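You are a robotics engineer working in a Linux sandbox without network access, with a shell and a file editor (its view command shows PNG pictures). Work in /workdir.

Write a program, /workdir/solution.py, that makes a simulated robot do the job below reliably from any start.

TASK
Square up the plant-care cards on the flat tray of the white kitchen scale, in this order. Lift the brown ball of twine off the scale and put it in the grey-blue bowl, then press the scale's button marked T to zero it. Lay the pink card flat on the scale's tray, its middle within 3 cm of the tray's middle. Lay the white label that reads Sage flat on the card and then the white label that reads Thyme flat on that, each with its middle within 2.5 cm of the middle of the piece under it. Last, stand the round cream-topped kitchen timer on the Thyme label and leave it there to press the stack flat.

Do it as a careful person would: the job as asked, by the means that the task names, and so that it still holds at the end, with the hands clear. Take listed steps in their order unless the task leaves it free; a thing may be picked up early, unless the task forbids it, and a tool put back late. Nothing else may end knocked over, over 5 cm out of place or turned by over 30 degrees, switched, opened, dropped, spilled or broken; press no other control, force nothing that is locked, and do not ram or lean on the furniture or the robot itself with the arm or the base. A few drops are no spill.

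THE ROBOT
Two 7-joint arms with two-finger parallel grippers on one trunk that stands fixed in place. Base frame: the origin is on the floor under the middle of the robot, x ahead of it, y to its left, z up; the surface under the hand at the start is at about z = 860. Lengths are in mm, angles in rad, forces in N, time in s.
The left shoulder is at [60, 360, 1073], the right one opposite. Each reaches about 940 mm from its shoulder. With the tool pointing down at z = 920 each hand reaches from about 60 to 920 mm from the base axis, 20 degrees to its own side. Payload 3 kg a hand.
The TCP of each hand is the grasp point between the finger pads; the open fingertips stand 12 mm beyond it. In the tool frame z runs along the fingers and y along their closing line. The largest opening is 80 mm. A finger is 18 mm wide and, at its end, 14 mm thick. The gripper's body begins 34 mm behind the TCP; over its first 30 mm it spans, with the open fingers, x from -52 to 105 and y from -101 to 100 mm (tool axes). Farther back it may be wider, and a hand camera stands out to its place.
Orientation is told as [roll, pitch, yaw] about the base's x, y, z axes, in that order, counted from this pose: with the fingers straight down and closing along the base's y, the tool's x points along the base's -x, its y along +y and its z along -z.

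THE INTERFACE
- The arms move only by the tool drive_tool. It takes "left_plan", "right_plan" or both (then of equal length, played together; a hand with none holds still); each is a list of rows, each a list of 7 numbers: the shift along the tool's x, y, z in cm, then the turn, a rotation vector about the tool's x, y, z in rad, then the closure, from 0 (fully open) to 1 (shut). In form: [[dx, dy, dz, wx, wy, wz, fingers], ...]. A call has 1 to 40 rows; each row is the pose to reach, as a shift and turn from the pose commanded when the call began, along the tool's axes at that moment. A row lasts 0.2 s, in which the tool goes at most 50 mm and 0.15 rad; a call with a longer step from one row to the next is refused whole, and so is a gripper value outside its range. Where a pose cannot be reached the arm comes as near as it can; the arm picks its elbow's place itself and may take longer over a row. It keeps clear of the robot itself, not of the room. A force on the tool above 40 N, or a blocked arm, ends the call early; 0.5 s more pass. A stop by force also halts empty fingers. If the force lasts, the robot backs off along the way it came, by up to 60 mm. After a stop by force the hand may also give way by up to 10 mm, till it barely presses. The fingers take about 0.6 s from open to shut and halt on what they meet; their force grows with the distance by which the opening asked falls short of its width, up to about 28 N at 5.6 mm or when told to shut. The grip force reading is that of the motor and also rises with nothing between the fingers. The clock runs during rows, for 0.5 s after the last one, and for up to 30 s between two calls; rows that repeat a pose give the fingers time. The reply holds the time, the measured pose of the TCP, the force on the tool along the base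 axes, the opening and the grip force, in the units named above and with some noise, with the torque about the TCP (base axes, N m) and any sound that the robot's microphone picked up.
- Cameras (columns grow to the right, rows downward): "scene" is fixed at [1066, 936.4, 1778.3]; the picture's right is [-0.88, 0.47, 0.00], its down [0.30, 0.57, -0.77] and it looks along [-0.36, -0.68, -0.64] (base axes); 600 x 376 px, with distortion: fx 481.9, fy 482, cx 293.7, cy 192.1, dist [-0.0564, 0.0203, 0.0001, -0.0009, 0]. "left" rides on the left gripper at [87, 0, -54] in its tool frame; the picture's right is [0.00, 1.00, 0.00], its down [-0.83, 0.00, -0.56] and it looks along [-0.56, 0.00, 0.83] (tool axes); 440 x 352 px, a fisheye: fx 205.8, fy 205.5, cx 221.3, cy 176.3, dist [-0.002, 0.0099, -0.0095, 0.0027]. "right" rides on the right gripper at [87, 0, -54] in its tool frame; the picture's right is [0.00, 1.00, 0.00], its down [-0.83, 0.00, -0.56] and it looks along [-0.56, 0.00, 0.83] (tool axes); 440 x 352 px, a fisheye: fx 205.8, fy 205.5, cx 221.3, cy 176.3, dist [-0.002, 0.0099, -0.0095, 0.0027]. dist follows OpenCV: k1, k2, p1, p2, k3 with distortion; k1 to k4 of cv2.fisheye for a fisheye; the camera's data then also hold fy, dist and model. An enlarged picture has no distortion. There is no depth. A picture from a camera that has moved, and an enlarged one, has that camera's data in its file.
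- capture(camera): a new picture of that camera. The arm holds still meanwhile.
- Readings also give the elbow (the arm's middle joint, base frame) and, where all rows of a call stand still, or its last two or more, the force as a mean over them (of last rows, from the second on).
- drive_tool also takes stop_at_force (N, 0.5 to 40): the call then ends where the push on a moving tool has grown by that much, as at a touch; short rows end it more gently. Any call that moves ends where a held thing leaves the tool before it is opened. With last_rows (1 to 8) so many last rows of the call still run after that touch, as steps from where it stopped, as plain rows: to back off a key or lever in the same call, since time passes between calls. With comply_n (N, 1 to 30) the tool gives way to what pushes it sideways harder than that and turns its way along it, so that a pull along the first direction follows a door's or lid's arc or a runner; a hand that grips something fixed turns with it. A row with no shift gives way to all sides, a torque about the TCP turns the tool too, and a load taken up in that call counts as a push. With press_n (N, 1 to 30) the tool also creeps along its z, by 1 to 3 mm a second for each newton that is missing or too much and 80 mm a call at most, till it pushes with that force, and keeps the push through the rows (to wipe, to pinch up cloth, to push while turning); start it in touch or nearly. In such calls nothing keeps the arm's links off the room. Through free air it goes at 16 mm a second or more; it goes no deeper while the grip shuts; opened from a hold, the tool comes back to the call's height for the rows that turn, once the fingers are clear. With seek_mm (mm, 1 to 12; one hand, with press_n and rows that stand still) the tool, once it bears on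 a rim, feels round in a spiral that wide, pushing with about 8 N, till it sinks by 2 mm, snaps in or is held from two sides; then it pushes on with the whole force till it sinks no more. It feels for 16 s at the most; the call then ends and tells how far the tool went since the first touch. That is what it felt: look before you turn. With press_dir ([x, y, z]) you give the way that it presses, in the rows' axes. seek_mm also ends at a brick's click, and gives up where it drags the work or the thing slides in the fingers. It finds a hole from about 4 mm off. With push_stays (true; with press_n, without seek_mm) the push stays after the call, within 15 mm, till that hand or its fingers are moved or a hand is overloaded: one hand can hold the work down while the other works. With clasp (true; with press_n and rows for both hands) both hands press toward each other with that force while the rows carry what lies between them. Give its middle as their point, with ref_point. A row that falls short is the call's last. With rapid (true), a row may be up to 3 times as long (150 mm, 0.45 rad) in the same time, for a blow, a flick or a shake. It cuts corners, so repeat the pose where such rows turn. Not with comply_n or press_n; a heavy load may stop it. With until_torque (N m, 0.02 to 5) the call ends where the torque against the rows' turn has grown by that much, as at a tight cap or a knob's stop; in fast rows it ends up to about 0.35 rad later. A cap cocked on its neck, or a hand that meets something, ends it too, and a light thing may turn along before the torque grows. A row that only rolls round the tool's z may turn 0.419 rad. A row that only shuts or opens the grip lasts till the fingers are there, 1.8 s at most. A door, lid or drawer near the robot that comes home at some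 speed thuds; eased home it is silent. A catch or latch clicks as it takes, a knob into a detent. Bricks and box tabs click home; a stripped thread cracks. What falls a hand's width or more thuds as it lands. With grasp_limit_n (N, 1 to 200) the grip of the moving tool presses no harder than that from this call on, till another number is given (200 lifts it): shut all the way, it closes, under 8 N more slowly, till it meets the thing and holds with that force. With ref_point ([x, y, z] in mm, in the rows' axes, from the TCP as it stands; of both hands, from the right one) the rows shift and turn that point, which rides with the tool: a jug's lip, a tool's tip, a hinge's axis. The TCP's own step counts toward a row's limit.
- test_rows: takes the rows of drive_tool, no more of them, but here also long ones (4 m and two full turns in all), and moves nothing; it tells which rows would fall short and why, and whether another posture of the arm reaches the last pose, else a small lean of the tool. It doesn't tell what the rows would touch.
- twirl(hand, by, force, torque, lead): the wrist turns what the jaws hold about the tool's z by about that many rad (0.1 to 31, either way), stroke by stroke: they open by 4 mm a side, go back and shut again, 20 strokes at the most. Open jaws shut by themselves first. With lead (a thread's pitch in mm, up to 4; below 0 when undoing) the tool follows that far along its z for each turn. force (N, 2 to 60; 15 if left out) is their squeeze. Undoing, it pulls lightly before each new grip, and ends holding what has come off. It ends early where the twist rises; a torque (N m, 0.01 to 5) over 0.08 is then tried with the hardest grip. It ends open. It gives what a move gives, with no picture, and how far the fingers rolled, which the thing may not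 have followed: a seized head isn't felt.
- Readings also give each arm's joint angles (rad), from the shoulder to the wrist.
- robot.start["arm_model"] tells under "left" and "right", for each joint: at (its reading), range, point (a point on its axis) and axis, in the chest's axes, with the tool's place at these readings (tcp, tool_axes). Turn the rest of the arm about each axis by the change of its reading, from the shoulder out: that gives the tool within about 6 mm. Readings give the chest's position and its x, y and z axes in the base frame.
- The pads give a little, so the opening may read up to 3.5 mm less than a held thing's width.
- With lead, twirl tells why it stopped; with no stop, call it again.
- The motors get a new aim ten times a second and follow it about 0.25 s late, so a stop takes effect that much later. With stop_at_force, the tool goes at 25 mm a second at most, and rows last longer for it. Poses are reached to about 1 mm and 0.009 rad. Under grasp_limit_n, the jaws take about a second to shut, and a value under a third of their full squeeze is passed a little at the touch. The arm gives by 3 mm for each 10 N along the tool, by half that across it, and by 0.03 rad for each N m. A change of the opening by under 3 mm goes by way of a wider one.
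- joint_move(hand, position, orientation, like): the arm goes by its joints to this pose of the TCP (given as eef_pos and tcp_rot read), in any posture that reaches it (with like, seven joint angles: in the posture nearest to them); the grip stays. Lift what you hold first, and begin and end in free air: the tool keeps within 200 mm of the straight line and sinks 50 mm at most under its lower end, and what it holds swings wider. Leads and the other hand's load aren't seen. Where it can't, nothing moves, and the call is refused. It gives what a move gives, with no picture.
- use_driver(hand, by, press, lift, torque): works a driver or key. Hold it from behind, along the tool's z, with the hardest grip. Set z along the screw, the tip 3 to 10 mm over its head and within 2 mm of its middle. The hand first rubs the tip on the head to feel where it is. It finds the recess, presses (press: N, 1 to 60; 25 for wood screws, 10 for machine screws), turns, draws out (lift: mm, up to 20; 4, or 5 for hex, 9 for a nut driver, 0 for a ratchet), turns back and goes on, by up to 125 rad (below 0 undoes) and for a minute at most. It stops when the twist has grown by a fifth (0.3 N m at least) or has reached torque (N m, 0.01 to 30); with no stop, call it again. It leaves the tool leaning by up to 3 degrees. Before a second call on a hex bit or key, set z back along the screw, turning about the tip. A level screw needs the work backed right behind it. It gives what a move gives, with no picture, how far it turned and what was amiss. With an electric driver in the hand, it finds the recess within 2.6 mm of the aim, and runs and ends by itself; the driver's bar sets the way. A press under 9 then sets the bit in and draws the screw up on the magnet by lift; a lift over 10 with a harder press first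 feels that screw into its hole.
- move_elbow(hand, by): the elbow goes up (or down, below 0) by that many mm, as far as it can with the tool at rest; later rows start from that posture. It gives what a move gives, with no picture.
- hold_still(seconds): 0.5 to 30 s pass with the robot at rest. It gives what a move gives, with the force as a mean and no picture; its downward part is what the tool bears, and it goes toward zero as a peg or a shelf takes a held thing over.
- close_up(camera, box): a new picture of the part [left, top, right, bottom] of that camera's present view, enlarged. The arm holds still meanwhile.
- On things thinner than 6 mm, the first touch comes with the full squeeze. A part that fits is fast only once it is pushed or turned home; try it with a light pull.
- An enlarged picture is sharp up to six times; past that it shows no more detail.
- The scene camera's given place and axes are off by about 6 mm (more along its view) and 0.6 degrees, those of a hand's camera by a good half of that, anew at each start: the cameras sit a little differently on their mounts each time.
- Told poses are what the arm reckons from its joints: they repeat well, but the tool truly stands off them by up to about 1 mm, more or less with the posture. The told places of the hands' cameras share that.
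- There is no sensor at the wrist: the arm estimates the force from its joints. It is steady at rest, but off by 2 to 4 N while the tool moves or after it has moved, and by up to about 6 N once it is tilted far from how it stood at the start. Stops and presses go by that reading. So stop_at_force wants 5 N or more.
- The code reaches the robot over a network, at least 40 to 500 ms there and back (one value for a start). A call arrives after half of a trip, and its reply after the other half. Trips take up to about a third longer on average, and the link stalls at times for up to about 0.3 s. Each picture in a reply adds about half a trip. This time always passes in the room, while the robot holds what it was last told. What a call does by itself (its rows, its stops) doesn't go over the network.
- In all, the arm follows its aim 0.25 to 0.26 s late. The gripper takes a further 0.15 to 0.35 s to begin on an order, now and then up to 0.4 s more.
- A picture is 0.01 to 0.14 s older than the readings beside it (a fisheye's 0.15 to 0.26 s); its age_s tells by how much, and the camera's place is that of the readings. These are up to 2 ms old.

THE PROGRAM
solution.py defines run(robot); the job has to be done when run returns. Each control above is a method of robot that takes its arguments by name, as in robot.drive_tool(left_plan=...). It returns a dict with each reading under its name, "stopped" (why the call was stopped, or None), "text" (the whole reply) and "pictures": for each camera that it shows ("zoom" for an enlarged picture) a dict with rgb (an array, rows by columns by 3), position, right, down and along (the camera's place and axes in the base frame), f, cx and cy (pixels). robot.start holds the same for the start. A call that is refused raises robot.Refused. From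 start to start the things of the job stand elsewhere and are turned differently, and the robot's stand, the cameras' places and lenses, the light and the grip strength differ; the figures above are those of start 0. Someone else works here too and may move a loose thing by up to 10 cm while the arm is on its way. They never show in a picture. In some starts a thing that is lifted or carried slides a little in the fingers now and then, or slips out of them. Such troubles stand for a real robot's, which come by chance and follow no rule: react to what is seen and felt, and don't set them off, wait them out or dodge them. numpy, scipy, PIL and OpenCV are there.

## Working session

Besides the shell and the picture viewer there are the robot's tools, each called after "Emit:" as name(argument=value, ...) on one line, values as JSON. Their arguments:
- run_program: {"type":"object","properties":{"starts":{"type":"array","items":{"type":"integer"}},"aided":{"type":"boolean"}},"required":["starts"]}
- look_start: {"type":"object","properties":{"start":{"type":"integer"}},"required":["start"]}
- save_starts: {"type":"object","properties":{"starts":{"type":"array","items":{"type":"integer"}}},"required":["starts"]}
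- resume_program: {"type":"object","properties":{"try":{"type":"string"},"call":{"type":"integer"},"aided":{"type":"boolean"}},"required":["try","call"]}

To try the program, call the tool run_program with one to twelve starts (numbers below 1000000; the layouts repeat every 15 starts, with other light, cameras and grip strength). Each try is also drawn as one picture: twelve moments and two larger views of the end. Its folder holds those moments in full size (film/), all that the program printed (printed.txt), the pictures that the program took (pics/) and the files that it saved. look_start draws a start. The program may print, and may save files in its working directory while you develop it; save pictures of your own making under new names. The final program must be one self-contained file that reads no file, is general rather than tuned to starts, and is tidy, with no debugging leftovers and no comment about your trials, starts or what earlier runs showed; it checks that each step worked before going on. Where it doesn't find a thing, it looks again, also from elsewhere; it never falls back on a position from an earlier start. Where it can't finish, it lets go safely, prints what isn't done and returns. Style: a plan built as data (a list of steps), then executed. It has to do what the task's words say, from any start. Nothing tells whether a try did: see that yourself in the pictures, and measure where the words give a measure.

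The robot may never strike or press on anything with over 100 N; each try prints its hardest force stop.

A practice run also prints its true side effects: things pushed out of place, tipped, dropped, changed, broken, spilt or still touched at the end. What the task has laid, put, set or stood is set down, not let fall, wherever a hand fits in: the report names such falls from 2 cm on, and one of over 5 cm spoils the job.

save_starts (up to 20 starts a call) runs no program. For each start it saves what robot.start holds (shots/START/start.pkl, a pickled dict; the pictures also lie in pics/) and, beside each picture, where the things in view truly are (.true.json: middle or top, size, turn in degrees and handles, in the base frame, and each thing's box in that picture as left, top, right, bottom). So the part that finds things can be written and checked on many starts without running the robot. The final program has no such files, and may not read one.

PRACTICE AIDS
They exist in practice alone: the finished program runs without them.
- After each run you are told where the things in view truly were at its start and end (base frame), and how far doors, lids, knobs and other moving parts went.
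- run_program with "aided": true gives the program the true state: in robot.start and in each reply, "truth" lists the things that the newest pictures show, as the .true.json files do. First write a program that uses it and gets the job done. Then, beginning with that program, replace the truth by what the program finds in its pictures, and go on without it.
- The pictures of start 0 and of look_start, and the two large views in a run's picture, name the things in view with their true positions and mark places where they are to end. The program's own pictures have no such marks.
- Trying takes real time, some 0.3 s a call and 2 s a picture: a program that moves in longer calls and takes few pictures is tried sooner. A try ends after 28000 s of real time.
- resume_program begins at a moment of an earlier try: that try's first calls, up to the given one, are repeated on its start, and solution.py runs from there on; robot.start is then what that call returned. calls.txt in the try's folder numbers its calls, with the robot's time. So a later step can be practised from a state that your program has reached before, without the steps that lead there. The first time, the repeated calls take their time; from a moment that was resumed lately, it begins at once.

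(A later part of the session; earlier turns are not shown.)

```bash
cd /workdir && cat src/d_scene.py
```

```text
# ---------------------------------------------------------------- finding things

@dataclass
class Thing:
    """A thing's shape, the hand that deals with it, and how it is looked at."""
    kind: str
    hand: str
    look_height: float
    least_score: float


THINGS = {
    "scale": Thing("scale", "right", 200, 0.7),
    "ball": Thing("ball", "left", 135, 0.6),
    "bowl": Thing("bowl", "left", 185, 0.6),
    "card": Thing("card", "right", 130, 0.6),
    "Sage": Thing("label", "left", 115, 0.6),
    "Thyme": Thing("label", "left", 115, 0.6),
    "timer": Thing("timer", "right", 135, 0.55),
}
# The left hand's viewpoints, as x, y, height over the table, yaw, pitch and roll;
# the right hand takes their mirror images.
VIEWPOINTS = [(580, 260, 290, 0, 0, 0), (670, 260, 200, -1, 0, 0), (670, 260, 200, 1, 0, 0),
              (600, 220, 150, 0, 0.35, 0), (640, 200, 220, 0, 0, -0.35), (750, 210, 250, 0, -0.25, 0)]
VIEWPOINT_SHIFTS = [(0, 0, 0), (60, 90, 20), (40, -20, 50)]
PARKED = np.array([500.0, 400.0, TABLE + 220])
BOWL_FLOOR = TABLE + 4


class Lost(Exception):
    """A thing is nowhere to be seen."""


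def same_place(first, second):
    return apart(first.xy, second.xy) < 12 and abs(first.base - second.base) < 10


class Scene:
    """The two arms and what their cameras have found on the table."""

    def __init__(self, robot):
        self.robot = robot
        self.arms = {hand: Arm(robot, hand) for hand in ("left", "right")}
        self.known = {}
        self.views, self.surveyed, self.surveys = [], {}, 0

    def park(self, arm):
        place = PARKED * [1, arm.side, 1]
        if np.linalg.norm(arm.position - place) > 20:
            arm.travel(place, facing())

    def take(self, hand):
        """That arm, with the other one out of its way."""
        self.park(self.arms["right" if hand == "left" else "left"])
        return self.arms[hand]

    def survey(self):
        """Looks over the table from several viewpoints, which differ from time to time."""
        shift = VIEWPOINT_SHIFTS[self.surveys % len(VIEWPOINT_SHIFTS)]
        self.surveys += 1
        self.views, self.surveyed = [], {}
        for hand in self.arms:
            arm = self.take(hand)
            pictures = []
            for x, y, height, yaw, pitch, roll in VIEWPOINTS:
                position = np.add([x, y, TABLE + height], shift) * [1, arm.side, 1]
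                arm.travel(position, facing(arm.side * yaw, pitch, arm.side * roll))
                pictures.append(arm.picture())
            if not arm.mount.any():
                mount = calibrate(pictures, (680, arm.side * 240))
                arm.mount = arm.mount if mount is None else mount
            self.views += [(hand, View(picture, arm.mount)) for picture in pictures]

    def on_scale(self, xy, margin=0.0):
        scale = self.known.get("scale")
        return scale is not None and bool(np.all(
            np.abs(scale.to_local(xy)) < np.array([SCALE_LENGTH, SCALE_WIDTH]) / 2 + margin))

    def sightings(self, view, kind, centre, half, least=0.35):
        """Where a view seems to show such a thing, on the table or on the scale."""
        found = [pose for pose in spot(view, kind, TABLE, centre, half, least)
                 if kind == "scale" or not self.on_scale(pose.xy)]
        scale = self.known.get("scale")
        if scale and kind not in ("scale", "bowl") and apart(scale.xy, centre) < half + SCALE_LENGTH / 2:
            found += [pose for pose in spot(view, kind, TRAY, scale.xy, SCALE_LENGTH / 2, least)
                      if self.on_scale(pose.xy)]
        return sorted(found, key=lambda pose: -pose.score)

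    def leads(self, thing):
        """Where the last survey showed such a thing, scored by how well its views agree."""
        if thing.kind not in self.surveyed:
            poses = [pose for hand, view in self.views if hand == thing.hand or self.surveys > 1
                     for pose in self.sightings(view, thing.kind, (720, self.arms[hand].side * 220), 330)]
            self.surveyed[thing.kind] = [replace(pose, score=pose.score + sum(
                2 * other.score ** 3 for other in poses if same_place(pose, other))) for pose in poses]
        return self.surveyed[thing.kind]

    def inspect(self, name, lead, turn=0.0):
        """Looks closely at a place: the thing's pose if it is there, and the wide view."""
        thing = THINGS[name]
        shape, arm = SHAPES[thing.kind], self.take(thing.hand)
        position = level(lead.xy, lead.base + thing.look_height)
        arm.travel(position, arm.pointing(position, turn=turn))
        view = arm.view()
        around = lead.xy + circle(shape.radius + 22)[0]
        close = arm.zoom(view, np.r_[level(around, lead.base), level(around, lead.base + shape.height)])
        for pose in spot(close, thing.kind, lead.base, lead.xy, 20, thing.least_score):
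            if self.identify(name, close, pose):
                return pose, view
        return None, view

    @staticmethod
    def identify(name, view, pose):
        """Checks a label's word, and turns the scale's pose so that it agrees with its button."""
        if name == "scale":
            for pose.yaw in (wrap(pose.yaw, np.pi), wrap(pose.yaw, np.pi) + np.pi):
                if spot(view, "button", TRAY, pose.to_base(BUTTON), 10, 0.7):
                    return True
            return False
        return name not in WORDS or read_label(view, pose) == name

    def hunt(self, name, first):
        """Inspects the likeliest places one by one, until the thing is seen at one."""
        thing = THINGS[name]
        visited, fresh = [], []
        for _ in range(5):
            leads = [first] if first and not visited else [
                lead for lead in fresh + self.leads(thing)
                if not any(same_place(lead, seen) for seen in visited)]
            if not leads:
                break
            visited.append(max(leads, key=lambda lead: lead.score))
            pose, view = self.inspect(name, visited[-1])
            if pose:
                return pose
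            fresh += [replace(lead, score=10 * lead.score ** 3)
                      for lead in self.sightings(view, thing.kind, visited[-1].xy, 170)]
        return None

    def find(self, name):
        """A thing's present pose, from a close look: where it was, or else anywhere."""
        pose = self.hunt(name, self.known.get(name))
        for _ in VIEWPOINT_SHIFTS[1:]:
            if pose is None:
                self.survey()
                self.recheck("scale")
                pose = self.hunt(name, None)
        if pose is None:
            raise Lost(f"the {name} cannot be found")
        self.known[name] = pose
        return pose

    def recheck(self, name):
        """Brings a known pose up to date, if the thing still shows near it."""
        if name in self.known:
            pose, view = self.inspect(name, self.known[name])
            near = [] if pose else self.sightings(view, THINGS[name].kind, self.known[name].xy, 110, 0.6)
            pose = self.inspect(name, near[0])[0] if near else pose
            self.known[name] = pose or self.known[name]

    def confirm(self, name, arm):
        """Makes sure, from just above a thing, that it has stayed where it was found."""
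        pose = self.known[name]
        seen = refine(arm.view(), SHAPES[THINGS[name].kind], pose)
        if seen.score < 0.3 or apart(seen.xy, pose.xy) > 12:
            raise Trouble(f"the {name} is no longer where it was")

    def table_edge(self, y):
        """The table's front edge at y, as a pose that heads onto the table."""
        arm = self.take("right")
        guess = np.array([self.known["scale"].xy[0] - SCALE_LENGTH / 2, y])
        for reach in (90, 50, 50, 90):
            arm.travel(level(guess + [97, 0], TABLE + 150), facing())
            edge = front_edge(arm.view(), guess, 100, reach)
            if edge and apart(edge.xy, guess) < 5:
                return edge
            guess = edge.xy if edge else guess - [40, 0]
        raise Trouble("the table's edge cannot be found")

    def clearance(self, xy, yaw, boxes=BODY, besides=None):
        """The level gap between a part of the gripper, when it is low, and the tall things."""
        gaps = [np.inf]
        for name, radius in (("bowl", BOWL_RADIUS + 2), ("timer", TIMER_RADIUS)):
            if name in self.known and name != besides:
                local = Pose(np.asarray(xy), yaw).to_local(self.known[name].xy)
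                for low, high in boxes:
                    gaps.append(np.linalg.norm(local - local.clip(low, high)) - radius)
        return min(gaps)
```

```bash
cd /workdir && cat src/e_job.py
```

```text
# ---------------------------------------------------------------- the job

OVERHANG = 35.0
PINCH_YAW, PINCH_INSET = -0.45, 19.0
PINCH_POSTURE = (1.0, 0.55, -0.45, 2.55, -2.3, 1.33, 1.6)
BUTTON_BERTH = 7.0
ROUND_TURNS = (0.0, 0.8, -0.8, 1.57, 0.4, -0.4, 1.2, -1.2)
# Ways to hold a label: the place on it, the hand's yaw against its own, and the width there.
LABEL_GRIPS = [((along, 0.0), turn, STEM_WIDTH) for along in (0.0, -20.0) for turn in (np.pi, 0.0)] + [
    ((33.5, 21.0), -np.pi / 2, HEAD_DEPTH), ((33.5, -21.0), np.pi / 2, HEAD_DEPTH)]
LABEL_CARRY = TRAY + FINGERTIP + 18
STACK_TOP = {"card": TRAY + CARD_THICK, "Sage": TRAY + CARD_THICK + LABEL_THICK,
             "Thyme": TRAY + CARD_THICK + 2 * LABEL_THICK}


class Job(Scene):
    """The actions that the plan is made of, and their checks."""

    def __init__(self, robot):
        super().__init__(robot)
        self.zeroed = False
        self.edge = None
        self.attempt = 0

    def take_stock(self):
        self.survey()
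        self.find("scale")

    def has_stock(self):
        return "scale" in self.known

    def take_round(self, name, radius, grip_height):
        """Grips a round thing from above, from another free side at each new attempt.

        Returns the tool's axes and its height over the thing's foot.
        """
        pose, arm = self.known[name], self.take(THINGS[name].hand)
        turns = [turn for turn in ROUND_TURNS
                 if self.clearance(pose.xy, arm.azimuth(pose.xy) + turn, OPEN_FINGERS, name) > 0] or ROUND_TURNS
        turn = turns[self.attempt % len(turns)]
        if turn:
            pose = self.known[name] = self.inspect(name, pose, turn)[0] or pose
        position = level(pose.xy, pose.base + grip_height)
        axes = arm.pointing(position, position + 60 * UP, turn=turn)
        arm.preset(80)
        arm.travel(position - 55 * axes[:, 2], axes)
        arm.settle(position - 55 * axes[:, 2], axes)
        self.confirm(name, arm)
        arm.drive(between(arm.pose, (position, axes), 4), stop_at_force=7)
        if arm.position[2] > position[2] + 14:
            raise Trouble(f"the fingers do not get down beside the {name}")
        arm.grip(name, 2 * radius - 12, 2 * radius + 6)
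        return axes, arm.position[2] - pose.base

    def ball_to_bowl(self):
        arm, bowl = self.take("left"), self.known["bowl"]
        axes, held_at = self.take_round("ball", BALL_RADIUS, 42)
        height = TABLE + BOWL_HEIGHT + held_at + 14
        above = level(bowl.xy - 12 * heading(arm.azimuth(bowl.xy)), height)
        arm.carry([(level(arm.position[:2], height), axes), (above, arm.pointing(above))])
        self.confirm("bowl", arm)
        self.known["ball"] = Pose(above[:2], base=BOWL_FLOOR)
        arm.touch(BOWL_FLOOR + held_at, within=22)
        arm.release(80)
        arm.move(arm.position - 70 * arm.axes[:, 2], step=15)

    def ball_in_bowl(self):
        bowl, ball = self.find("bowl"), self.find("ball")
        return apart(ball.xy, bowl.xy) < BOWL_RADIUS - 25

    def press_tare(self):
        button = self.find("scale").to_base(BUTTON)
        arm = self.take("right")
        above = level(button, TRAY + FINGERTIP + 12)
        arm.preset(0)
        arm.travel(above + 15 * UP, facing())
        arm.move(above, facing())
        arm.feel(TRAY + FINGERTIP - 3, force=8)
        self.zeroed = "click" in arm.reply["text"]
        arm.move(above + 30 * UP, step=12)

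    def is_zeroed(self):
        return self.zeroed

    def stroke(self, start, end, base, yaw, pitch):
        """Slides the card along under two lightly pressing fingertips, until they stick."""
        arm, axes = self.take("right"), facing(yaw, pitch)
        height = base + CARD_THICK + FINGERTIP * np.cos(pitch) + 9 * np.sin(pitch)
        back = FINGERTIP * np.sin(pitch) * heading(yaw)
        arm.preset(30)
        arm.travel(level(start + back, height + 25), axes)
        arm.settle(level(start + back, height + 25), axes)
        arm.touch(height)
        height = arm.position[2]
        pressed, slid = ((level(xy + back, height - 1.6), axes) for xy in (start, end))
        sliding = between(pressed, slid, max(3, apart(start, end) / 34))
        arm.drive([pressed] * 2 + sliding + [slid, (slid[0] + 5 * UP, axes)], stop_at_force=25)
        arm.move(arm.position + 20 * UP, step=10)

    def overhang(self, card):
        corners = card.to_base([(CARD_LENGTH / 2, 0), (-CARD_LENGTH / 2, 0)])
        return -self.edge.to_local(corners)[:, 0].min()

    def draw_card_to_edge(self):
        """Drags the card until its near end juts out over the table's edge."""
        self.find("timer")
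        if self.edge is None:
            self.edge = self.table_edge((self.known["card"].xy[1] + self.known["scale"].xy[1]) / 2)
        card = self.find("card")
        inward = heading(self.edge.yaw)
        for _ in range(10):
            missing = OVERHANG - self.overhang(card)
            if missing < 4:
                return
            ways = [(yaw, card.xy + along * inward) for along in (38, 15, -10, -35)
                    for yaw in (0, 0.4, -0.4, 0.8, -0.8, 1.57)]
            length = min(missing + min(0.25 * missing, 9), 130)
            yaw, start = max(ways, key=lambda way: min(12, *(
                self.clearance(way[1] - share * length * inward, way[0]) for share in (0, 0.3, 0.6, 1))))
            length = min(length, self.edge.to_local(start)[0] - 35)
            self.stroke(start, start - length * inward, TABLE, yaw, 0.0)
            self.known["card"] = Pose(card.xy - 0.7 * length * inward, card.yaw)
            card = self.find("card")
        raise Trouble("the card does not come to the table's edge")

    def lift_card_onto_scale(self):
        """Pinches the jutting end with a level hand and lays the card on the scale's front."""
        arm, card, scale = self.take("right"), self.known["card"], self.known["scale"]
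        along = np.r_[heading(self.edge.yaw + PINCH_YAW), 0]
        aside = np.cross(along, UP)
        axes = np.c_[aside, np.cross(along, aside), along]
        depth, side = self.edge.to_local(card.xy)
        pinch = level(self.edge.to_base([-PINCH_INSET, side + 17]), TABLE + CARD_THICK / 2)
        shift = self.edge.to_local(scale.to_base([-SCALE_LENGTH / 2, BUTTON_BERTH]))[1] - side
        laid = level(self.edge.to_base([3 - PINCH_INSET, side + 17 + shift]), TRAY + 1.5)
        back = np.r_[-55 * heading(self.edge.yaw), 0]
        posture = arm.reading("joint angles")
        arm.preset(30)
        arm.travel(pinch + back / 2 + 140 * UP, facing())
        arm.swing(pinch + back + 90 * UP, axes, PINCH_POSTURE)
        try:
            arm.move(pinch + back, axes)
            arm.settle(pinch + back, axes)
            arm.move(pinch, axes, step=5, stop_at_force=10)
            arm.settle(pinch, axes)
            arm.grip("card", 0.35, 3)
            arm.carry([(level(place[:2], TRAY + 10), axes) for place in (pinch, laid)])
            arm.move(laid, axes, step=3)
            self.known["card"] = Pose(card.xy + (laid - pinch)[:2], card.yaw, TRAY)
        finally:
            arm.release(8)
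            arm.move(arm.position + back, step=8)
            arm.move(level(arm.position[:2], CLEAR))
            arm.swing(arm.position + 20 * UP, facing(), posture)

    def centre_card(self):
        """Strokes the card, which lies on the scale, to the middle of the tray."""
        arm, card, scale = self.take("right"), self.known["card"], self.known["scale"]
        goal = scale.to_base(TRAY_MIDDLE)
        for _ in range(8):
            way = goal - card.xy
            distance = np.linalg.norm(way)
            if distance < 9:
                return
            way /= distance
            yaw = np.arctan2(way[1], way[0])
            start = next(card.xy - behind * way for behind in (40, 30, 20, 10, 0)
                         if self.on_scale(card.xy - behind * way, -14) or not behind)
            length, pitch = min(1.25 * distance, 120), 0.3
            while length > 9 and arm.overreach(level(start + length * way, TRAY + 14), facing(yaw, pitch)) > 0:
                length -= 3
            self.stroke(start, start + length * way, TRAY, yaw, pitch)
            self.known["card"] = Pose(card.xy + 0.7 * length * way, card.yaw, TRAY)
            card = self.find("card")

    def card_to_tray(self):
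        if self.known["card"].base == TABLE:
            self.draw_card_to_edge()
            self.lift_card_onto_scale()
            if self.find("card").base == TABLE:
                raise Trouble("the card did not stay on the scale")
        self.centre_card()

    def card_on_tray(self):
        card = self.find("card")
        return card.base == TRAY and apart(card.xy, self.known["scale"].to_base(TRAY_MIDDLE)) < 20

    def label_grip(self, label, goals):
        """The hold on a label, and its goal, that best clear its neighbours and suit the arm."""
        arm = self.arms["left"]

        def cost(choice):
            goal, (place, turn, _) = choice
            ends = [(pose.to_base(place), pose.yaw + turn) for pose in (label, goal)]
            yaws = [arm.nearest_yaw(yaw, xy) for xy, yaw in ends]
            askew = [abs(wrap(got - yaw)) for got, (_, yaw) in zip(yaws, ends)]
            beyond = [arm.overreach(level(xy, LABEL_CARRY), facing()) - 4 for xy, _ in ends]
            return round(5 * max(0, 10 - self.clearance(*ends[0])) + 5 * max(0, *beyond)
                         + 1000 * askew[0] + 100 * askew[1] + 10 * max(0, abs(yaws[1] - yaws[0]) - 2))

        return min(((goal, grip) for goal in goals for grip in LABEL_GRIPS), key=cost)

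    def label_way(self, start, end, outline):
        """Hand poses, as x, y and yaw, that carry a label low round the bowl; else over it."""
        bowl = self.known["bowl"].xy

        def gap(way):
            poses = np.concatenate([np.linspace(a, b, 15) for a, b in zip(way, way[1:])])
            return min(np.linalg.norm(Pose(pose[:2], pose[2]).to_base(outline) - bowl, axis=1).min()
                       for pose in poses) - BOWL_RADIUS

        ways = [[start, end]]
        for lane in bowl[0] - BOWL_RADIUS - np.arange(30, 111, 10):
            if lane > self.edge.xy[0]:
                ways += [[start, np.r_[min(lane, start[0]), start[1:]],
                          np.r_[lane, min(start[1], bowl[1] - past), start[2]], end] for past in (0, 70, 140)]
        enough = min(15, gap([start, start]) - 1)
        way = next((way for way in ways if gap(way) > enough), None)
        height = LABEL_CARRY if way else CLEAR
        poses = np.concatenate([np.linspace(a, b, 2 + int(abs(b[2] - a[2]) / 2))
                                for a, b in zip(way or ways[0], (way or ways[0])[1:])])
        return [(level(pose[:2], height), facing(pose[2])) for pose in poses]

    def lay_label(self, name, under):
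        if self.attempt:
            self.recheck(under)
            self.find(name)
        arm, label, below = self.take("left"), self.known[name], self.known[under]
        yaws = wrap(below.yaw, np.pi) + np.array([np.pi, 0]) if under == "card" else [below.yaw]
        goal, (place, turn, width) = self.label_grip(label, [Pose(below.xy, yaw) for yaw in yaws])
        start = np.r_[label.to_base(place), arm.nearest_yaw(label.yaw + turn, label.xy)]
        position, axes = level(start[:2], label.base + FINGERTIP), facing(start[2])
        arm.preset(width + 18)
        arm.travel(position + 25 * UP, axes)
        arm.settle(position + 25 * UP, axes)
        arm.touch(position[2], within=7)
        position[2] = arm.position[2] + 0.3
        arm.move(position + 3 * UP, axes)
        arm.move(position, axes, step=2)
        arm.grip(name + " label", width - 5, width + 3, force=12)

        yaw = arm.nearest_yaw(goal.yaw + turn, goal.to_base(place))
        goal = Pose(goal.xy, yaw - turn, TRAY)
        end = np.r_[goal.to_base(place), yaw]
        outline = np.r_[turned(SHAPES["label"].outline[0] - place, -turn), circle(width / 2 + 20, 16)[0]]
        arm.carry(self.label_way(start, end, outline))
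        arm.settle(level(end[:2], LABEL_CARRY), facing(yaw))
        self.known[name] = goal
        arm.touch(STACK_TOP[under] + FINGERTIP, within=9)
        arm.move(arm.position + 0.7 * UP)
        arm.release(width + 10)
        arm.move(arm.position + 30 * UP, step=8)

    def label_on(self, name, under):
        label = self.find(name)
        return label.base == TRAY and apart(label.xy, self.known[under].xy) < 17

    def timer_place(self):
        return self.known["Thyme"].to_base([10, 0])

    def stand_timer(self):
        if self.attempt:
            self.recheck("Thyme")
            self.find("timer")
        arm, top = self.take("right"), STACK_TOP["Thyme"]
        axes, held_at = self.take_round("timer", TIMER_RADIUS, 34)
        way = np.linspace(arm.position[:2], self.timer_place(), 10)
        # High enough for the timer to fall clear of the fingers, should it slip.
        lifts = [(top if self.on_scale(xy, TIMER_RADIUS + 15) else TABLE) + TIMER_HEIGHT + FINGERTIP + 5
                 for xy in way]
        arm.carry([(level(xy, lift), axes) for xy, lift in zip(way, lifts)])
        arm.settle(level(way[-1], lifts[-1]), axes)
        self.known["timer"] = Pose(way[-1], base=TRAY)
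        arm.touch(top + held_at, within=22)
        arm.release(80)
        arm.move(arm.position - 60 * axes[:, 2], step=12)

    def timer_stands(self):
        timer = self.find("timer")
        return timer.base == TRAY and apart(timer.xy, self.timer_place()) < 14

    def let_go(self):
        """Puts back whatever the hands hold and lifts them clear."""
        for arm in self.arms.values():
            if arm.load:
                with suppress(Trouble):
                    arm.put_back()
            if arm.position[2] < CLEAR - 1:
                if arm.closure == 1:
                    arm.release(min(80, arm.reading("finger_gap") + 14))
                arm.drive(between(arm.pose, (level(arm.position[:2], CLEAR), arm.axes), 12))

    def stand_clear(self):
        for arm in self.arms.values():
            self.park(arm)


# ---------------------------------------------------------------- the plan

@dataclass
class Step:
    words: str
    action: Callable
    check: Callable
    things: tuple = ()


PLAN = [
    Step("look over the table", Job.take_stock, Job.has_stock),
    Step("put the ball of twine in the bowl", Job.ball_to_bowl, Job.ball_in_bowl),
    Step("press T to zero the scale", Job.press_tare, Job.is_zeroed),
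    Step("lay the card on the tray", Job.card_to_tray, Job.card_on_tray),
    Step("lay the Sage label on the card", Job.lay_label, Job.label_on, ("Sage", "card")),
    Step("lay the Thyme label on the Sage label", Job.lay_label, Job.label_on, ("Thyme", "Sage")),
    Step("stand the timer on the Thyme label", Job.stand_timer, Job.timer_stands),
]
ATTEMPTS = 8


def carry_out(job, step):
    """Acts until the step's check holds; each check is also a fresh look for the action."""
    for job.attempt in range(ATTEMPTS + 1):
        try:
            if step.check(job, *step.things):
                return True
            if job.attempt < ATTEMPTS:
                step.action(job, *step.things)
        except (Trouble, job.robot.Refused) as trouble:
            print(f"While trying to {step.words}: {trouble}")
            job.let_go()
    return False


def run(robot):
    job = Job(robot)
    left_over = list(PLAN)
    try:
        while left_over and carry_out(job, left_over[0]):
            print("Done:", left_over.pop(0).words)
    except (Lost, robot.Refused) as reason:
        print("Giving up:", reason)
    with suppress(Trouble, robot.Refused):
        job.let_go()
        job.stand_clear()
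    if left_over:
        print("Not done:", "; ".join(step.words for step in left_over))
```

```bash
cd /workdir && cat src/c_arm.py
```

```text
# ---------------------------------------------------------------- the arms

FINGERTIP = 12.3
CLEAR = TABLE + 115
WRIST_BACK, WRIST_ASIDE, WRIST_REACH = 207.0, 88.0, 708.0
WRIST_ROLL = {"left": (-3.6, 2.06), "right": (-2.06, 3.6)}
DOWNWARD = np.diag([-1.0, 1.0, -1.0])
UP = np.array([0.0, 0.0, 1.0])
# The gripper seen from above, as boxes about the TCP, with the camera toward -x.
BODY = (((-26, -101), (26, 101)), ((-105, -40), (52, 40)))
OPEN_FINGERS = (((-11, -64), (11, 64)),)


class Trouble(Exception):
    """Something did not go as planned; the step may be tried again."""


@dataclass
class Load:
    """What a hand holds, the least opening that shows it, and the way it came."""
    name: str
    narrowest: float
    way: list


def facing(yaw=0.0, pitch=0.0, roll=0.0):
    """Tool axes: fingers down at no pitch or roll, the camera behind them as seen along yaw."""
    return Rotation.from_euler("xyz", [roll, pitch, yaw]).as_matrix() @ DOWNWARD


def heading(yaw):
    return np.array([np.cos(yaw), np.sin(yaw)])


def apart(first, second):
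    return np.linalg.norm(np.asarray(first)[:2] - np.asarray(second)[:2])


def between(first, second, step, turn=0.12):
    """Tool poses from the first (left out) to the second, one for each row."""
    (start, axes), (end, end_axes) = first, second
    spin = Rotation.from_matrix(axes.T @ end_axes).as_rotvec()
    count = int(np.ceil(max(1, np.linalg.norm(end - start) / step, np.linalg.norm(spin) / turn)))
    return [(start + (end - start) * share, axes @ Rotation.from_rotvec(spin * share).as_matrix())
            for share in np.arange(1, count + 1) / count]


class Arm:
    """One arm, with its gripper and its camera."""

    def __init__(self, robot, hand):
        self.robot, self.hand, self.reply = robot, hand, robot.start
        self.side = 1 if hand == "left" else -1
        self.shoulder = np.add(robot.start["chest position"], robot.start["arm_model"][hand]["point"][1])
        self.closure = 0.0
        self.load = None
        self.mount = np.zeros(6)

    def reading(self, name):
        return np.array(self.reply[f"{self.hand}_{name}"])

    @property
    def position(self):
        return self.reading("eef_pos")

    @property
    def axes(self):
        roll, pitch, yaw = self.reading("tcp_rot")
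        return facing(yaw, pitch, roll)

    @property
    def pose(self):
        return self.position, self.axes

    def azimuth(self, xy):
        return np.arctan2(xy[1] - self.shoulder[1], xy[0] - self.shoulder[0])

    def unwound(self, yaw, xy):
        """The same yaw, counted within the wrist's travel at that place."""
        middle = self.azimuth(xy) + np.mean(WRIST_ROLL[self.hand])
        return middle + wrap(yaw - middle)

    def nearest_yaw(self, yaw, xy):
        return np.clip(self.unwound(yaw, xy), *(self.azimuth(xy) + WRIST_ROLL[self.hand]))

    def overreach(self, position, axes):
        """How far beyond the arm's reach a pose lies; below zero if within it."""
        along, outward = axes[:, 2], np.r_[heading(self.azimuth(position)), 0]
        aside = outward - along * (outward @ along)
        wrist = position - WRIST_BACK * along - WRIST_ASIDE * aside / np.linalg.norm(aside)
        return np.linalg.norm(wrist - self.shoulder) - WRIST_REACH

    def pointing(self, *positions, turn=0.0):
        """Axes, turned from the line to the shoulder, that lean no more than these places need."""
        for pitch in np.arange(0, -0.7, -0.02):
            axes = facing(self.azimuth(positions[0]), pitch)
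            if all(self.overreach(position, axes) < 0 for position in positions):
                break
        return axes @ Rotation.from_euler("z", -turn).as_matrix()

    def rows(self, poses):
        position, axes = self.pose
        return [[*map(float, axes.T @ (place - position) / 10),
                 *map(float, Rotation.from_matrix(axes.T @ turn).as_rotvec()), self.closure]
                for place, turn in poses]

    def drive(self, poses, **options):
        """Plays the poses as rows, and tells whether the motion was stopped."""
        while poses:
            count = next((k for k, row in enumerate(self.rows(poses[:40]))
                          if np.linalg.norm(row[3:6]) > 2.8), 40)
            plan = {f"{self.hand}_plan": self.rows(poses[:count])}
            self.reply = self.robot.drive_tool(**plan, **options)
            if self.load and self.reading("finger_gap") < self.load.narrowest:
                name, self.load = self.load.name, None
                raise Trouble(f"the {name} slipped out of the fingers")
            if self.reply["stopped"]:
                return True
            poses = poses[count:]
        return False

    def follow(self, waypoints, step=35.0, turn=0.12, **options):
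        """Moves through the poses in straight lines."""
        poses = [self.pose]
        for waypoint in waypoints:
            poses += between(poses[-1], waypoint, step, turn)
        if self.drive(poses[1:] + poses[-1:], **options):
            raise Trouble(f"the {self.hand} hand was stopped on its way")

    def move(self, position, axes=None, **options):
        self.follow([(position, self.axes if axes is None else axes)], **options)

    def settle(self, position, axes):
        """Takes out what is left of the error after a longer move."""
        for _ in range(2):
            if np.linalg.norm(self.position - position) > 0.6:
                self.move(position, axes)

    def travel(self, position, axes):
        """Goes to a pose over the top of everything, turning the way that the wrist allows."""
        start, start_axes = self.pose
        lifted, above = (level(place[:2], max(place[2], CLEAR)) for place in (start, position))
        yaws = [self.unwound(np.arctan2(-turn[0, 1], turn[1, 1]), place)
                for place, turn in ((start, start_axes), (position, axes))]
        waypoints = [(lifted, start_axes), (above, axes), (position, axes)]
        if abs(yaws[1] - yaws[0]) > 2.5:
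            waypoints.insert(1, ((lifted + above) / 2, facing(np.mean(yaws))))
        self.follow(waypoints)

    def swing(self, position, axes, like):
        """Goes to a pose by the joints, into the posture nearest to the given one."""
        angles = Rotation.from_matrix(axes @ DOWNWARD).as_euler("xyz")
        self.reply = self.robot.joint_move(hand=self.hand, position=position.tolist(),
                                           orientation=angles.tolist(), like=list(map(float, like)))
        if self.reply["stopped"]:
            raise Trouble(f"the {self.hand} arm was stopped as it turned over")

    def feel(self, lowest, force=6.0, step=1.0):
        """Sinks gently to a height, and tells whether it touched something on the way."""
        goal = level(self.position[:2], lowest), self.axes
        return self.drive(between(self.pose, goal, step), stop_at_force=force)

    def touch(self, expected, within=5.0):
        """Sinks until it bears on something, which must be at about the expected height."""
        if self.position[2] > expected + within + 3 and self.feel(expected + within, 9.0, 4.0):
            raise Trouble(f"something is in the way under the {self.hand} hand")
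        if not self.feel(expected - within - 5):
            raise Trouble(f"the {self.hand} hand found nothing to bear on")

    def preset(self, gap):
        """Sets the opening that the fingers take with the next move."""
        self.closure, self.load = 1 - gap / 80, None

    def release(self, gap):
        self.preset(gap)
        self.drive([self.pose] * 4)

    def grip(self, name, narrowest, widest, force=200.0):
        """Shuts the fingers on a thing and checks its width."""
        self.preset(0)
        self.drive([self.pose] * 5, grasp_limit_n=force)
        if not narrowest < self.reading("finger_gap") < widest:
            raise Trouble(f"the fingers missed the {name}")
        self.load = Load(name, narrowest, [self.pose])

    def carry(self, waypoints):
        """Moves slowly, so that a load that slips is neither flung nor dragged far."""
        self.follow(waypoints, step=8, turn=0.06)
        self.load.way += waypoints

    def put_back(self):
        """Returns the load to where it was taken."""
        origin, *way = self.load.way
        self.follow(way[::-1], step=8, turn=0.06)
        self.feel(origin[0][2] - 5, step=2)

    def picture(self):
        return self.robot.capture(camera=self.hand)["pictures"][self.hand]

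    def view(self):
        return View(self.picture(), self.mount)

    def zoom(self, view, points):
        """An enlarged view of the part of a picture just taken that shows the points."""
        pixels, _ = view.project(points)
        size = np.array(view.rgb.shape[1::-1])
        low = pixels.min(axis=0).clip(0, size - 40)
        box = np.r_[low, pixels.max(axis=0).clip(low + 40, size)].astype(int).tolist()
        return View(self.robot.close_up(camera=self.hand, box=box)["pictures"]["zoom"], self.mount)
```

```bash
cd /workdir && cat src/a_view.py src/b_find.py; cat dev/log.py
```

```text
"""Squares up the plant-care cards on the kitchen scale.

Lengths are in mm and angles in rad, in the robot's base frame. Things are found by
fitting their outlines to pictures from the hand cameras. PLAN, at the end, lists the
steps; each is checked, and tried again from a fresh look where it did not work.
"""
from contextlib import suppress
from dataclasses import dataclass, replace
from typing import Callable

import cv2
import numpy as np
from scipy.optimize import least_squares
from scipy.spatial.transform import Rotation

TABLE = 860.0


# ---------------------------------------------------------------- pictures

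class View:
    """A hand-camera picture whose camera pose is corrected for its mount."""

    def __init__(self, picture, mount=np.zeros(6)):
        self.picture = picture
        axes = np.array([picture[k] for k in ("right", "down", "along")], float).T
        self.position = np.array(picture["position"], float) + axes @ mount[:3]
        self.axes = axes @ Rotation.from_rotvec(mount[3:]).as_matrix()
        self.focal = np.array([picture["f"], picture.get("fy", picture["f"])])
        self.centre = np.array([picture["cx"], picture["cy"]])
        self.fisheye = picture.get("model") == "fisheye"
        self.rgb = np.asarray(picture["rgb"], np.float32)

    def project(self, points):
        """Pixels of base-frame points, and which are in view above the fingers."""
        local = (np.asarray(points, float) - self.position) @ self.axes
        flat, depth = local[..., :2], local[..., 2]
        radius = np.linalg.norm(flat, axis=-1) + 1e-9
        angle = np.arctan2(radius, depth)
        if self.fisheye:
            bend = np.polyval([*self.picture["dist"][::-1], 1.0], angle ** 2)
            scale = angle * bend / radius
        else:
            scale = 1.0 / np.maximum(depth, 1e-3)
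        pixels = self.centre + self.focal * flat * scale[..., None]
        inside = np.all((pixels > 1) & (pixels < np.array(self.rgb.shape[1::-1]) - 2), axis=-1)
        return pixels, inside & (angle < 1.03) & (local[..., 1] < 0.26 * depth)

    def sample(self, points):
        """Colours at a 2-D array of points, and which of them are seen."""
        pixels, seen = self.project(points)
        pixels = pixels.clip(-1e4, 1e4).astype(np.float32)
        colours = cv2.remap(self.rgb, pixels[..., 0], pixels[..., 1], cv2.INTER_LINEAR,
                            borderMode=cv2.BORDER_REPLICATE)
        return colours, seen


def level(xy, z):
    xy = np.asarray(xy, float)
    return np.concatenate([xy, np.full(xy.shape[:-1] + (1,), z)], axis=-1)


def grid(centre, half, z, step):
    """Points of a level square; rows run along x and columns along y."""
    offsets = np.arange(-half, half + step / 2, step)
    return level(np.stack(np.meshgrid(offsets, offsets, indexing="ij"), axis=-1) + centre, z)


def track(first, second, row, col, half=10, reach=14):
    """The cell of the second top-down map that shows the first one's (row, col)."""
    margin = half + reach
    patch = first[row - half:row + half + 1, col - half:col + half + 1]
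    area = second[row - margin:row + margin + 1, col - margin:col + margin + 1]
    score = cv2.matchTemplate(area, patch, cv2.TM_CCOEFF_NORMED)
    i, j = np.unravel_index(score.argmax(), score.shape)
    if score[i, j] < 0.7 or not (1 < i < 2 * reach - 1 and 1 < j < 2 * reach - 1):
        return None
    around = score[i - 2:i + 3, j - 2:j + 3].copy()
    around[1:4, 1:4] = -1
    if score[i, j] - around.max() < 0.025:
        return None
    shift = [0.5 * (a - c) / (a - 2 * b + c - 1e-9)
             for a, b, c in (score[i - 1:i + 2, j], score[i, j - 1:j + 2])]
    return row + i - reach + shift[0], col + j - reach + shift[1]


def calibrate(pictures, centre):
    """The mount error of a hand camera that makes its views of the table agree."""
    step = 1.5
    points = grid(centre, 330, TABLE, step)
    views = [View(picture) for picture in pictures]
    maps, usable = [], []
    for view in views:
        colours, seen = view.sample(points)
        light = np.log(colours.sum(axis=-1) + 30)
        maps.append(cv2.GaussianBlur(light, (0, 0), 0.8) - cv2.GaussianBlur(light, (0, 0), 4))
        seen = cv2.erode(seen.astype(np.uint8), np.ones((21, 21)))
        usable.append(np.pad(seen[25:-25, 25:-25], 25))
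    rays, used = [], []
    for home in range(len(views)):
        corners = cv2.goodFeaturesToTrack(maps[home], 200, 0.002, 8, mask=usable[home], blockSize=7)
        for col, row in [] if corners is None else corners[:, 0].astype(int):
            cells = [track(maps[home], other, row, col) if seen[row, col] else None
                     for other, seen in zip(maps, usable)]
            if sum(cell is not None for cell in cells) >= 3:
                used.append([cell is not None for cell in cells])
                spots = [points[0, 0] + step * np.r_[cell or (row, col), 0] for cell in cells]
                rays.append([(spot - v.position) @ v.axes for spot, v in zip(spots, views)])
    if len(rays) < 15:
        return None
    rays, used = np.array(rays), np.array(used)
    share = (used / used.sum(axis=1, keepdims=True))[..., None]
    axes = np.array([view.axes for view in views])
    places = np.array([view.position for view in views])
    spread = np.array([4, 4, 5, 0.006, 0.006, 0.006])

    def centred(values):
        return (values - (values * share).sum(axis=1, keepdims=True)) * used[..., None]

    def misfit(x):
        shift, turn = np.split(x * spread, 2)
        origins = places + axes @ shift
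        along = np.einsum("kij,nkj->nki", axes @ Rotation.from_rotvec(turn).as_matrix(), rays)
        slope = along[..., :2] / along[..., 2:]
        apart = centred(origins[:, :2] + slope * (TABLE + 1 - origins[:, 2:]))
        slope = centred(slope)
        height = -(apart * slope).sum(axis=(1, 2)) / (slope ** 2).sum(axis=(1, 2))
        left_over = (apart + slope * height[:, None, None])[used]
        return np.r_[left_over.ravel(), 0.15 * height, 0.5 * x]

    x = np.zeros(6)
    for tolerance in (2.0, 0.7, 0.3):
        x = least_squares(misfit, x, loss="cauchy", f_scale=tolerance).x
    return x * spread


# ---------------------------------------------------------------- the things

CARD_LENGTH, CARD_WIDTH, CARD_THICK = 127.0, 76.0, 1.0
LABEL_LENGTH, LABEL_THICK, HEAD_WIDTH, HEAD_DEPTH, STEM_WIDTH = 105.0, 2.0, 62.0, 38.0, 12.0
SCALE_LENGTH, SCALE_WIDTH, SCALE_HEIGHT = 220.0, 170.0, 18.0
TRAY_MIDDLE, BUTTON = (18.0, 0.0), (-86.0, -55.0)
BALL_RADIUS, BOWL_RADIUS, BOWL_HEIGHT = 37.0, 84.0, 61.0
TIMER_RADIUS, TIMER_HEIGHT = 31.0, 62.0
TRAY = TABLE + SCALE_HEIGHT


def turned(vectors, angle):
    c, s = np.cos(angle), np.sin(angle)
    return np.asarray(vectors, float) @ np.array([[c, s], [-s, c]])


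def wrap(angle, period=2 * np.pi):
    return (angle + period / 2) % period - period / 2


@dataclass
class Pose:
    """Where a thing is: its middle, its heading and the height that it rests on."""
    xy: np.ndarray
    yaw: float = 0.0
    base: float = TABLE
    score: float = 0.0

    def to_base(self, local):
        return self.xy + turned(local, self.yaw)

    def to_local(self, xy):
        return turned(np.asarray(xy) - self.xy, -self.yaw)


def polygon(corners, spacing=2.5):
    """Points along a counter-clockwise polygon and their outward normals."""
    points, normals = [], []
    for a, b in zip(np.array(corners), np.roll(corners, -1, axis=0)):
        length = np.linalg.norm(b - a)
        count = max(1, round(length / spacing))
        points += [a + (b - a) * (k + 0.5) / count for k in range(count)]
        normals += [turned(b - a, -np.pi / 2) / length] * count
    return np.array(points), np.array(normals)


def rectangle(length, width, cut=0.0):
    x, y = length / 2, width / 2
    corners = [(x, cut - y), (x, y - cut), (x - cut, y), (cut - x, y),
               (-x, y - cut), (-x, cut - y), (cut - x, -y), (x - cut, -y)]
    return polygon(corners if cut else corners[::2])


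def circle(radius, count=90):
    angles = np.arange(count) * 2 * np.pi / count
    normals = np.c_[np.cos(angles), np.sin(angles)]
    return radius * normals, normals


def tee():
    """A plant label, with its head toward +x."""
    end, head, stem = LABEL_LENGTH / 2, HEAD_WIDTH / 2, STEM_WIDTH / 2
    neck = end - HEAD_DEPTH
    return polygon([(end, -head), (end, head), (neck, head), (neck, stem),
                    (-end, stem), (-end, -stem), (neck, -stem), (neck, -head)])


@dataclass
class Shape:
    """An outline, some way above the thing's foot, across which a colour measure drops.

    A tall round thing has layers, (height, radius) pairs; its outline is their silhouette.
    The slack is how far an edge may lie from the outline and still count as fitting it.
    """
    outline: tuple
    height: float
    tone: tuple
    contrast: float
    period: float = 0.0
    layers: tuple = ()
    slack: float = 2.0

    @property
    def radius(self):
        return np.linalg.norm(self.outline[0], axis=1).max()

    def measure(self, colours):
        return np.log(colours + 12) @ np.array(self.tone, np.float32)

    def rim(self, pose, view):
        """Level offsets of the outline from the thing's middle, and its normals."""
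        points, normals = (turned(v, pose.yaw) for v in self.outline)
        if self.layers:
            heights, radii = np.array(self.layers).T
            above = view.position[2] - pose.base
            scale = (above - self.height) / (above - heights)
            middles = np.outer(scale - 1, pose.xy - view.position[:2])
            outermost = (normals @ middles.T + scale * radii).argmax(axis=1)
            points = middles[outermost] + (scale * radii)[outermost, None] * normals
        return points, normals


BALL_LAYERS = ((1, 21), (5, 27), (12, 33), (24, 36), (36, 37), (50, 36.5), (60, 34), (67, 30), (71, 24))
CAP_LAYERS = ((49, 31), (52, 31), (58, 29), (61, 24))
BOWL_LAYERS = ((2, 75), (BOWL_HEIGHT, BOWL_RADIUS))
SHAPES = {
    "scale": Shape(rectangle(SCALE_LENGTH - 2, SCALE_WIDTH - 2, 9), SCALE_HEIGHT, (1, 0, 0), 0.08, np.pi),
    "button": Shape(circle(9.0, 40), 3.0, (-1, 0, 0), 0.1),
    "card": Shape(rectangle(CARD_LENGTH, CARD_WIDTH), CARD_THICK, (1, -1, 0), 0.08, np.pi),
    "label": Shape(tee(), LABEL_THICK, (0.5, 0.5, 0), 0.07, 2 * np.pi),
    "ball": Shape(circle(BALL_RADIUS), BALL_RADIUS, (0.6, 0, -1), 0.06, layers=BALL_LAYERS, slack=5.0),
    "bowl": Shape(circle(BOWL_RADIUS, 160), BOWL_HEIGHT, (0, -1, 0), 0.04, layers=BOWL_LAYERS, slack=2.5),
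    "timer": Shape(circle(TIMER_RADIUS), TIMER_HEIGHT - 12, (0.1, 0.9, -1), 0.04, layers=CAP_LAYERS),
}


def search(view, shape, base, centre, half, count=4):
    """The places in a square where the picture's edges best follow the shape's outline."""
    step = 2.0
    points = grid(centre, half + shape.radius + 6, base + shape.height, step)
    colours, seen = view.sample(points)
    slopes = np.gradient(cv2.GaussianBlur(shape.measure(colours), (0, 0), 1.2))
    slopes = slopes / (np.hypot(*slopes) + shape.contrast / 2) * seen
    size = int(1.5 * shape.radius / step if shape.layers else shape.radius / step) + 2
    best, heading = np.full(seen.shape, -1.0), np.zeros(seen.shape)
    for yaw in np.arange(0, max(shape.period, 1e-6), 4.0 / shape.radius):
        offsets, normals = shape.rim(Pose(np.array(centre), yaw, base), view)
        cells = np.rint(offsets / step).astype(int).clip(-size, size) + size
        kernel = np.zeros((2 * size + 1, 2 * size + 1, 2), np.float32)
        np.add.at(kernel, tuple(cells.T), -normals / len(cells))
        score = sum(cv2.filter2D(slopes[k].astype(np.float32), -1, kernel[..., k].copy(),
                                 borderType=cv2.BORDER_CONSTANT) for k in (0, 1))
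        heading[score > best] = yaw
        best = np.maximum(best, score)
    best[np.abs(points[..., :2] - centre).max(axis=-1) > half] = -1
    poses = []
    for _ in range(count):
        cell = np.unravel_index(best.argmax(), best.shape)
        if best[cell] < 0.15:
            break
        poses.append(Pose(points[cell][:2].copy(), heading[cell], base, best[cell]))
        best[np.linalg.norm(points - points[cell], axis=-1) < 0.5 * shape.radius] = -1
    return poses


def refine(view, shape, pose):
    """Fits the outline to the picture's edges; the score is the share of it that fits."""
    pose = Pose(pose.xy.copy(), pose.yaw, pose.base)
    pixel = np.linalg.norm(level(pose.xy, pose.base) - view.position) / view.focal[0]
    blur = int(np.clip(6 * pixel, 4, 12))
    for reach in shape.slack * np.array([4.0, 2.5, 1.5]):
        arms, normals = shape.rim(pose, view)
        offsets = 0.25 * np.arange(-4 * reach - blur, 4 * reach + blur + 1)
        spots = pose.xy + arms[:, None] + offsets[:, None] * normals[:, None]
        colours, seen = view.sample(level(spots, pose.base + shape.height))
        profile = cv2.GaussianBlur(shape.measure(colours), (9, 1), 2.0)
        drop = profile[:, :-2 * blur] - profile[:, 2 * blur:]
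        offset = offsets[blur:-blur][drop.argmax(axis=1)]
        edged = seen.all(axis=1) & (drop.max(axis=1) > shape.contrast)
        if edged.sum() < 8:
            return pose
        spin = (arms[:, 0] * normals[:, 1] - arms[:, 1] * normals[:, 0]) / shape.radius
        model = np.c_[normals, spin if shape.period else np.ones(len(spin))]
        fit = least_squares(lambda x: np.r_[(model @ x - offset)[edged], 0.1 * x], np.zeros(3),
                            loss="cauchy", f_scale=reach / 5).x
        pose.xy += fit[:2]
        pose.yaw += fit[2] / shape.radius * bool(shape.period)
    pose.score = np.mean(edged & (np.abs(model @ fit - offset) < shape.slack))
    return pose


def patch(view, pose, xs, ys, height):
    """Colours on a grid in the thing's own frame."""
    spots = pose.to_base(np.stack(np.meshgrid(xs, ys, indexing="ij"), axis=-1))
    return view.sample(level(spots, pose.base + height))


def looks_right(kind, view, pose):
    """Tells a thing from others of its outline by the colours inside it."""
    shape = SHAPES[kind]
    if kind in ("card", "scale"):
        border = pose.to_base(0.88 * shape.outline[0])
        colours, seen = view.sample(level(border[None], pose.base + shape.height))
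    elif kind == "label":
        colours, seen = patch(view, pose, np.arange(20.0, 48), np.arange(-24.0, 25), shape.height)
    else:
        span = np.linspace(-0.4, 0.4, 25) * shape.radius
        top = shape.layers[-1][0] if kind == "timer" else shape.height
        colours, seen = patch(view, pose, span, span, top)
    if seen.mean() < 0.4:
        return False
    red, green, blue = np.log(np.median(colours[seen], axis=0) + 5)
    light = colours[seen].sum(axis=-1)
    evenness = np.percentile(light, 2) / np.median(light)
    return {
        "scale": abs(red - blue) < 0.35,
        "button": True,
        "card": red - green > 0.25 and blue > green - 0.05,
        "label": abs(red - green) < 0.22 and evenness < 0.9,
        "ball": red - blue > 0.45 and red > green,
        "bowl": True,
        "timer": red - blue > 0.0 and -0.08 < red - green < 0.25 and evenness > 0.75,
    }[kind]


def spot(view, kind, base, centre, half, least):
    """All poses in a square at which this view shows such a thing, the best first."""
    shape = SHAPES[kind]
    tiles = int(np.ceil(half / 90)) if shape.layers else 1
    middles = grid(centre, half - half / tiles, 0, 2 * half / tiles)[..., :2].reshape(-1, 2)
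    rough = [pose for middle in middles for pose in search(view, shape, base, middle, half / tiles)]
    rough.sort(key=lambda pose: -pose.score)
    poses = sorted((refine(view, shape, pose) for pose in rough[:10]), key=lambda pose: -pose.score)
    found = []
    for pose in poses:
        distinct = all(np.linalg.norm(pose.xy - other.xy) > 0.7 * shape.radius for other in found)
        if pose.score >= least and distinct and looks_right(kind, view, pose):
            found.append(pose)
    return found


WORDS = {
    "Sage": """
        ................................................
        .....####.###...................................
        ....##.....##...................................
        ...####.........................................
        ....#####........###.####...###..###....###.###.
        .....######.....##....###..###...###...###..###.
        .......#####...###...###...##....###..###..###..
        .........####..##....###..###....###..#####.....
        ..#.......###.###....###..###...###...###.......
        ..##.....###...###..####..####..###...###.......
        ..########......####.###...####.###....#####....
        ................................###.............
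        .........................##....###..............
        ..........................#######...............""",
    "Thyme": """
        ................................................
        ................................................
        .............##.................................
        ...#########.##.................................
        ......##.....##.................................
        ......##.....######..##...#..#######.##...##.##.
        .....###....###..##..###..#..##..##..##..##..##.
        .....##.....##...##...##.#..###..##..##..##.....
        .....##.....##...##...###...##..###..##..##.....
        ....####....##..###....#....##..##..###...###...
        ......................#.........................
        ...................###..........................
        ................................................
        ................................................""",
}


def read_label(view, pose):
    """The word that a label's head shows, or None."""
    colours, _ = patch(view, pose, np.arange(47.5, 20.5, -0.25), np.arange(27, -27, -0.25), LABEL_THICK)
    ink = -cv2.GaussianBlur(colours.sum(axis=-1), (0, 0), 2.0)
    likeness = {}
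    for word, drawing in WORDS.items():
        glyphs = np.array([[c == "#" for c in row] for row in drawing.split()], np.float32)
        glyphs = cv2.GaussianBlur(cv2.resize(glyphs, None, fx=4, fy=6), (0, 0), 1.5)
        likeness[word] = cv2.matchTemplate(ink, glyphs, cv2.TM_CCOEFF_NORMED).max()
    second, best = sorted(likeness, key=likeness.get)
    return best if likeness[best] > max(0.55, likeness[second] + 0.15) else None


def front_edge(view, centre, half_width, reach):
    """The table's front edge near a point: a pose on it that heads onto the table."""
    best = None
    along, across = np.arange(-half_width, half_width, 2.0), np.arange(-reach, reach, 0.5)
    for yaw in np.arange(-0.2, 0.201, 0.005):
        frame = Pose(np.array(centre, float), yaw)
        colours, seen = patch(view, frame, across, along, 0.0)
        blueness = np.log((colours[..., 2] + 12) / (colours[..., 0] + 12))
        rise = (np.clip(blueness[6:] - blueness[:-6], -0.4, 0.4) * (seen[6:] & seen[:-6])).mean(axis=1)
        if best is None or rise.max() > best.score:
            best = Pose(frame.to_base([across[rise.argmax() + 3], 0]), yaw, score=rise.max())
    return best if best.score > 0.08 else None


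# dev only
np.set_printoptions(precision=1,suppress=True,linewidth=220)
import time as _t, builtins
_f=open('log.txt','w')
def log(*a): builtins.print(*a,file=_f,flush=True)
def print(*a):
    log(*a)
    if not str(a[0]).startswith('Done'): builtins.print(*a)
def _wrap(cls,name,show):
    f=getattr(cls,name)
    def g(self,*a,**k):
        t=_t.process_time()
        try: r=f(self,*a,**k)
        except Exception as e:
            log('   !',name,repr(e)[:200]); raise
        s=show(self,r,a,k)
        if s: log('   ',name,s,f'cpu {_t.process_time()-t:.1f}')
        return r
    setattr(cls,name,g)
_P=lambda p: p and f'({p.xy[0]:.1f},{p.xy[1]:.1f}) yaw {np.degrees(p.yaw):.1f} base {p.base:.0f} s {p.score:.2f}'
_wrap(Scene,'inspect',lambda s,r,a,k:f"{a[0]} lead {_P(a[1])} -> {_P(r[0])} t {s.arms[THINGS[a[0]].hand].reply['t']}")
_wrap(Scene,'table_edge',lambda s,r,a,k:_P(r))
_wrap(Scene,'survey',lambda s,r,a,k:str([(m.mount*[1,1,1,1e3,1e3,1e3]) for m in s.arms.values()]))
_wrap(Job,'stroke',lambda s,r,a,k:f"{a} F {s.arms['right'].reading('wrist_force')}")
_wrap(Job,'label_way',lambda s,r,a,k:str([p for p,_ in r]).replace('array',''))
_wrap(Job,'label_grip',lambda s,r,a,k:str(r))
_wrap(Arm,'grip',lambda s,r,a,k:f"{a[0]} gap {s.reading('finger_gap')} f {s.reading('finger_force')} at {s.position} t {s.reply['t']}")
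_wrap(Arm,'touch',lambda s,r,a,k:f"exp {a[0]:.1f} at {s.position} gap {s.reading('finger_gap')} t {s.reply['t']}")
_wrap(Arm,'swing',lambda s,r,a,k:f"{s.position} {np.round(s.reading('joint angles'),2).tolist()}")
_drive=Arm.drive
def drive(self,poses,**k):
    try: return _drive(self,poses,**k)
    finally:
        r=self.reply; err=np.linalg.norm(self.position-poses[-1][0]); ang=np.linalg.norm(Rotation.from_matrix(self.axes.T@poses[-1][1]).as_rotvec())
        heard=[l for l in r['text'].split('\n') if 'heard' in l]
        if (r['stopped'] and 'as much as was asked' not in r['stopped']) or (r['stopped'] and k.get('stop_at_force',0)>8) or (not r['stopped'] and (err>3 or ang>.02)) or heard:
            log('    drive',self.hand,'t',r['t'],self.position,'goal',poses[-1][0],f'ang {ang:.3f}','gap',self.reading('finger_gap'),'F',self.reading('wrist_force'),(r['stopped'] or '')[:150],heard)
Arm.drive=drive
_refine=refine
def refine(view,shape,pose):
    r=_refine(view,shape,pose)
    if __import__('sys')._getframe(1).f_code.co_name=='confirm': log('    confirm',_P(pose),'->',_P(r))
    return r
_run=run
def run(robot):
    t=_t.time()
    try: _run(robot)
    finally: log('real',round(_t.time()-t),'cpu',round(_t.process_time()))
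```

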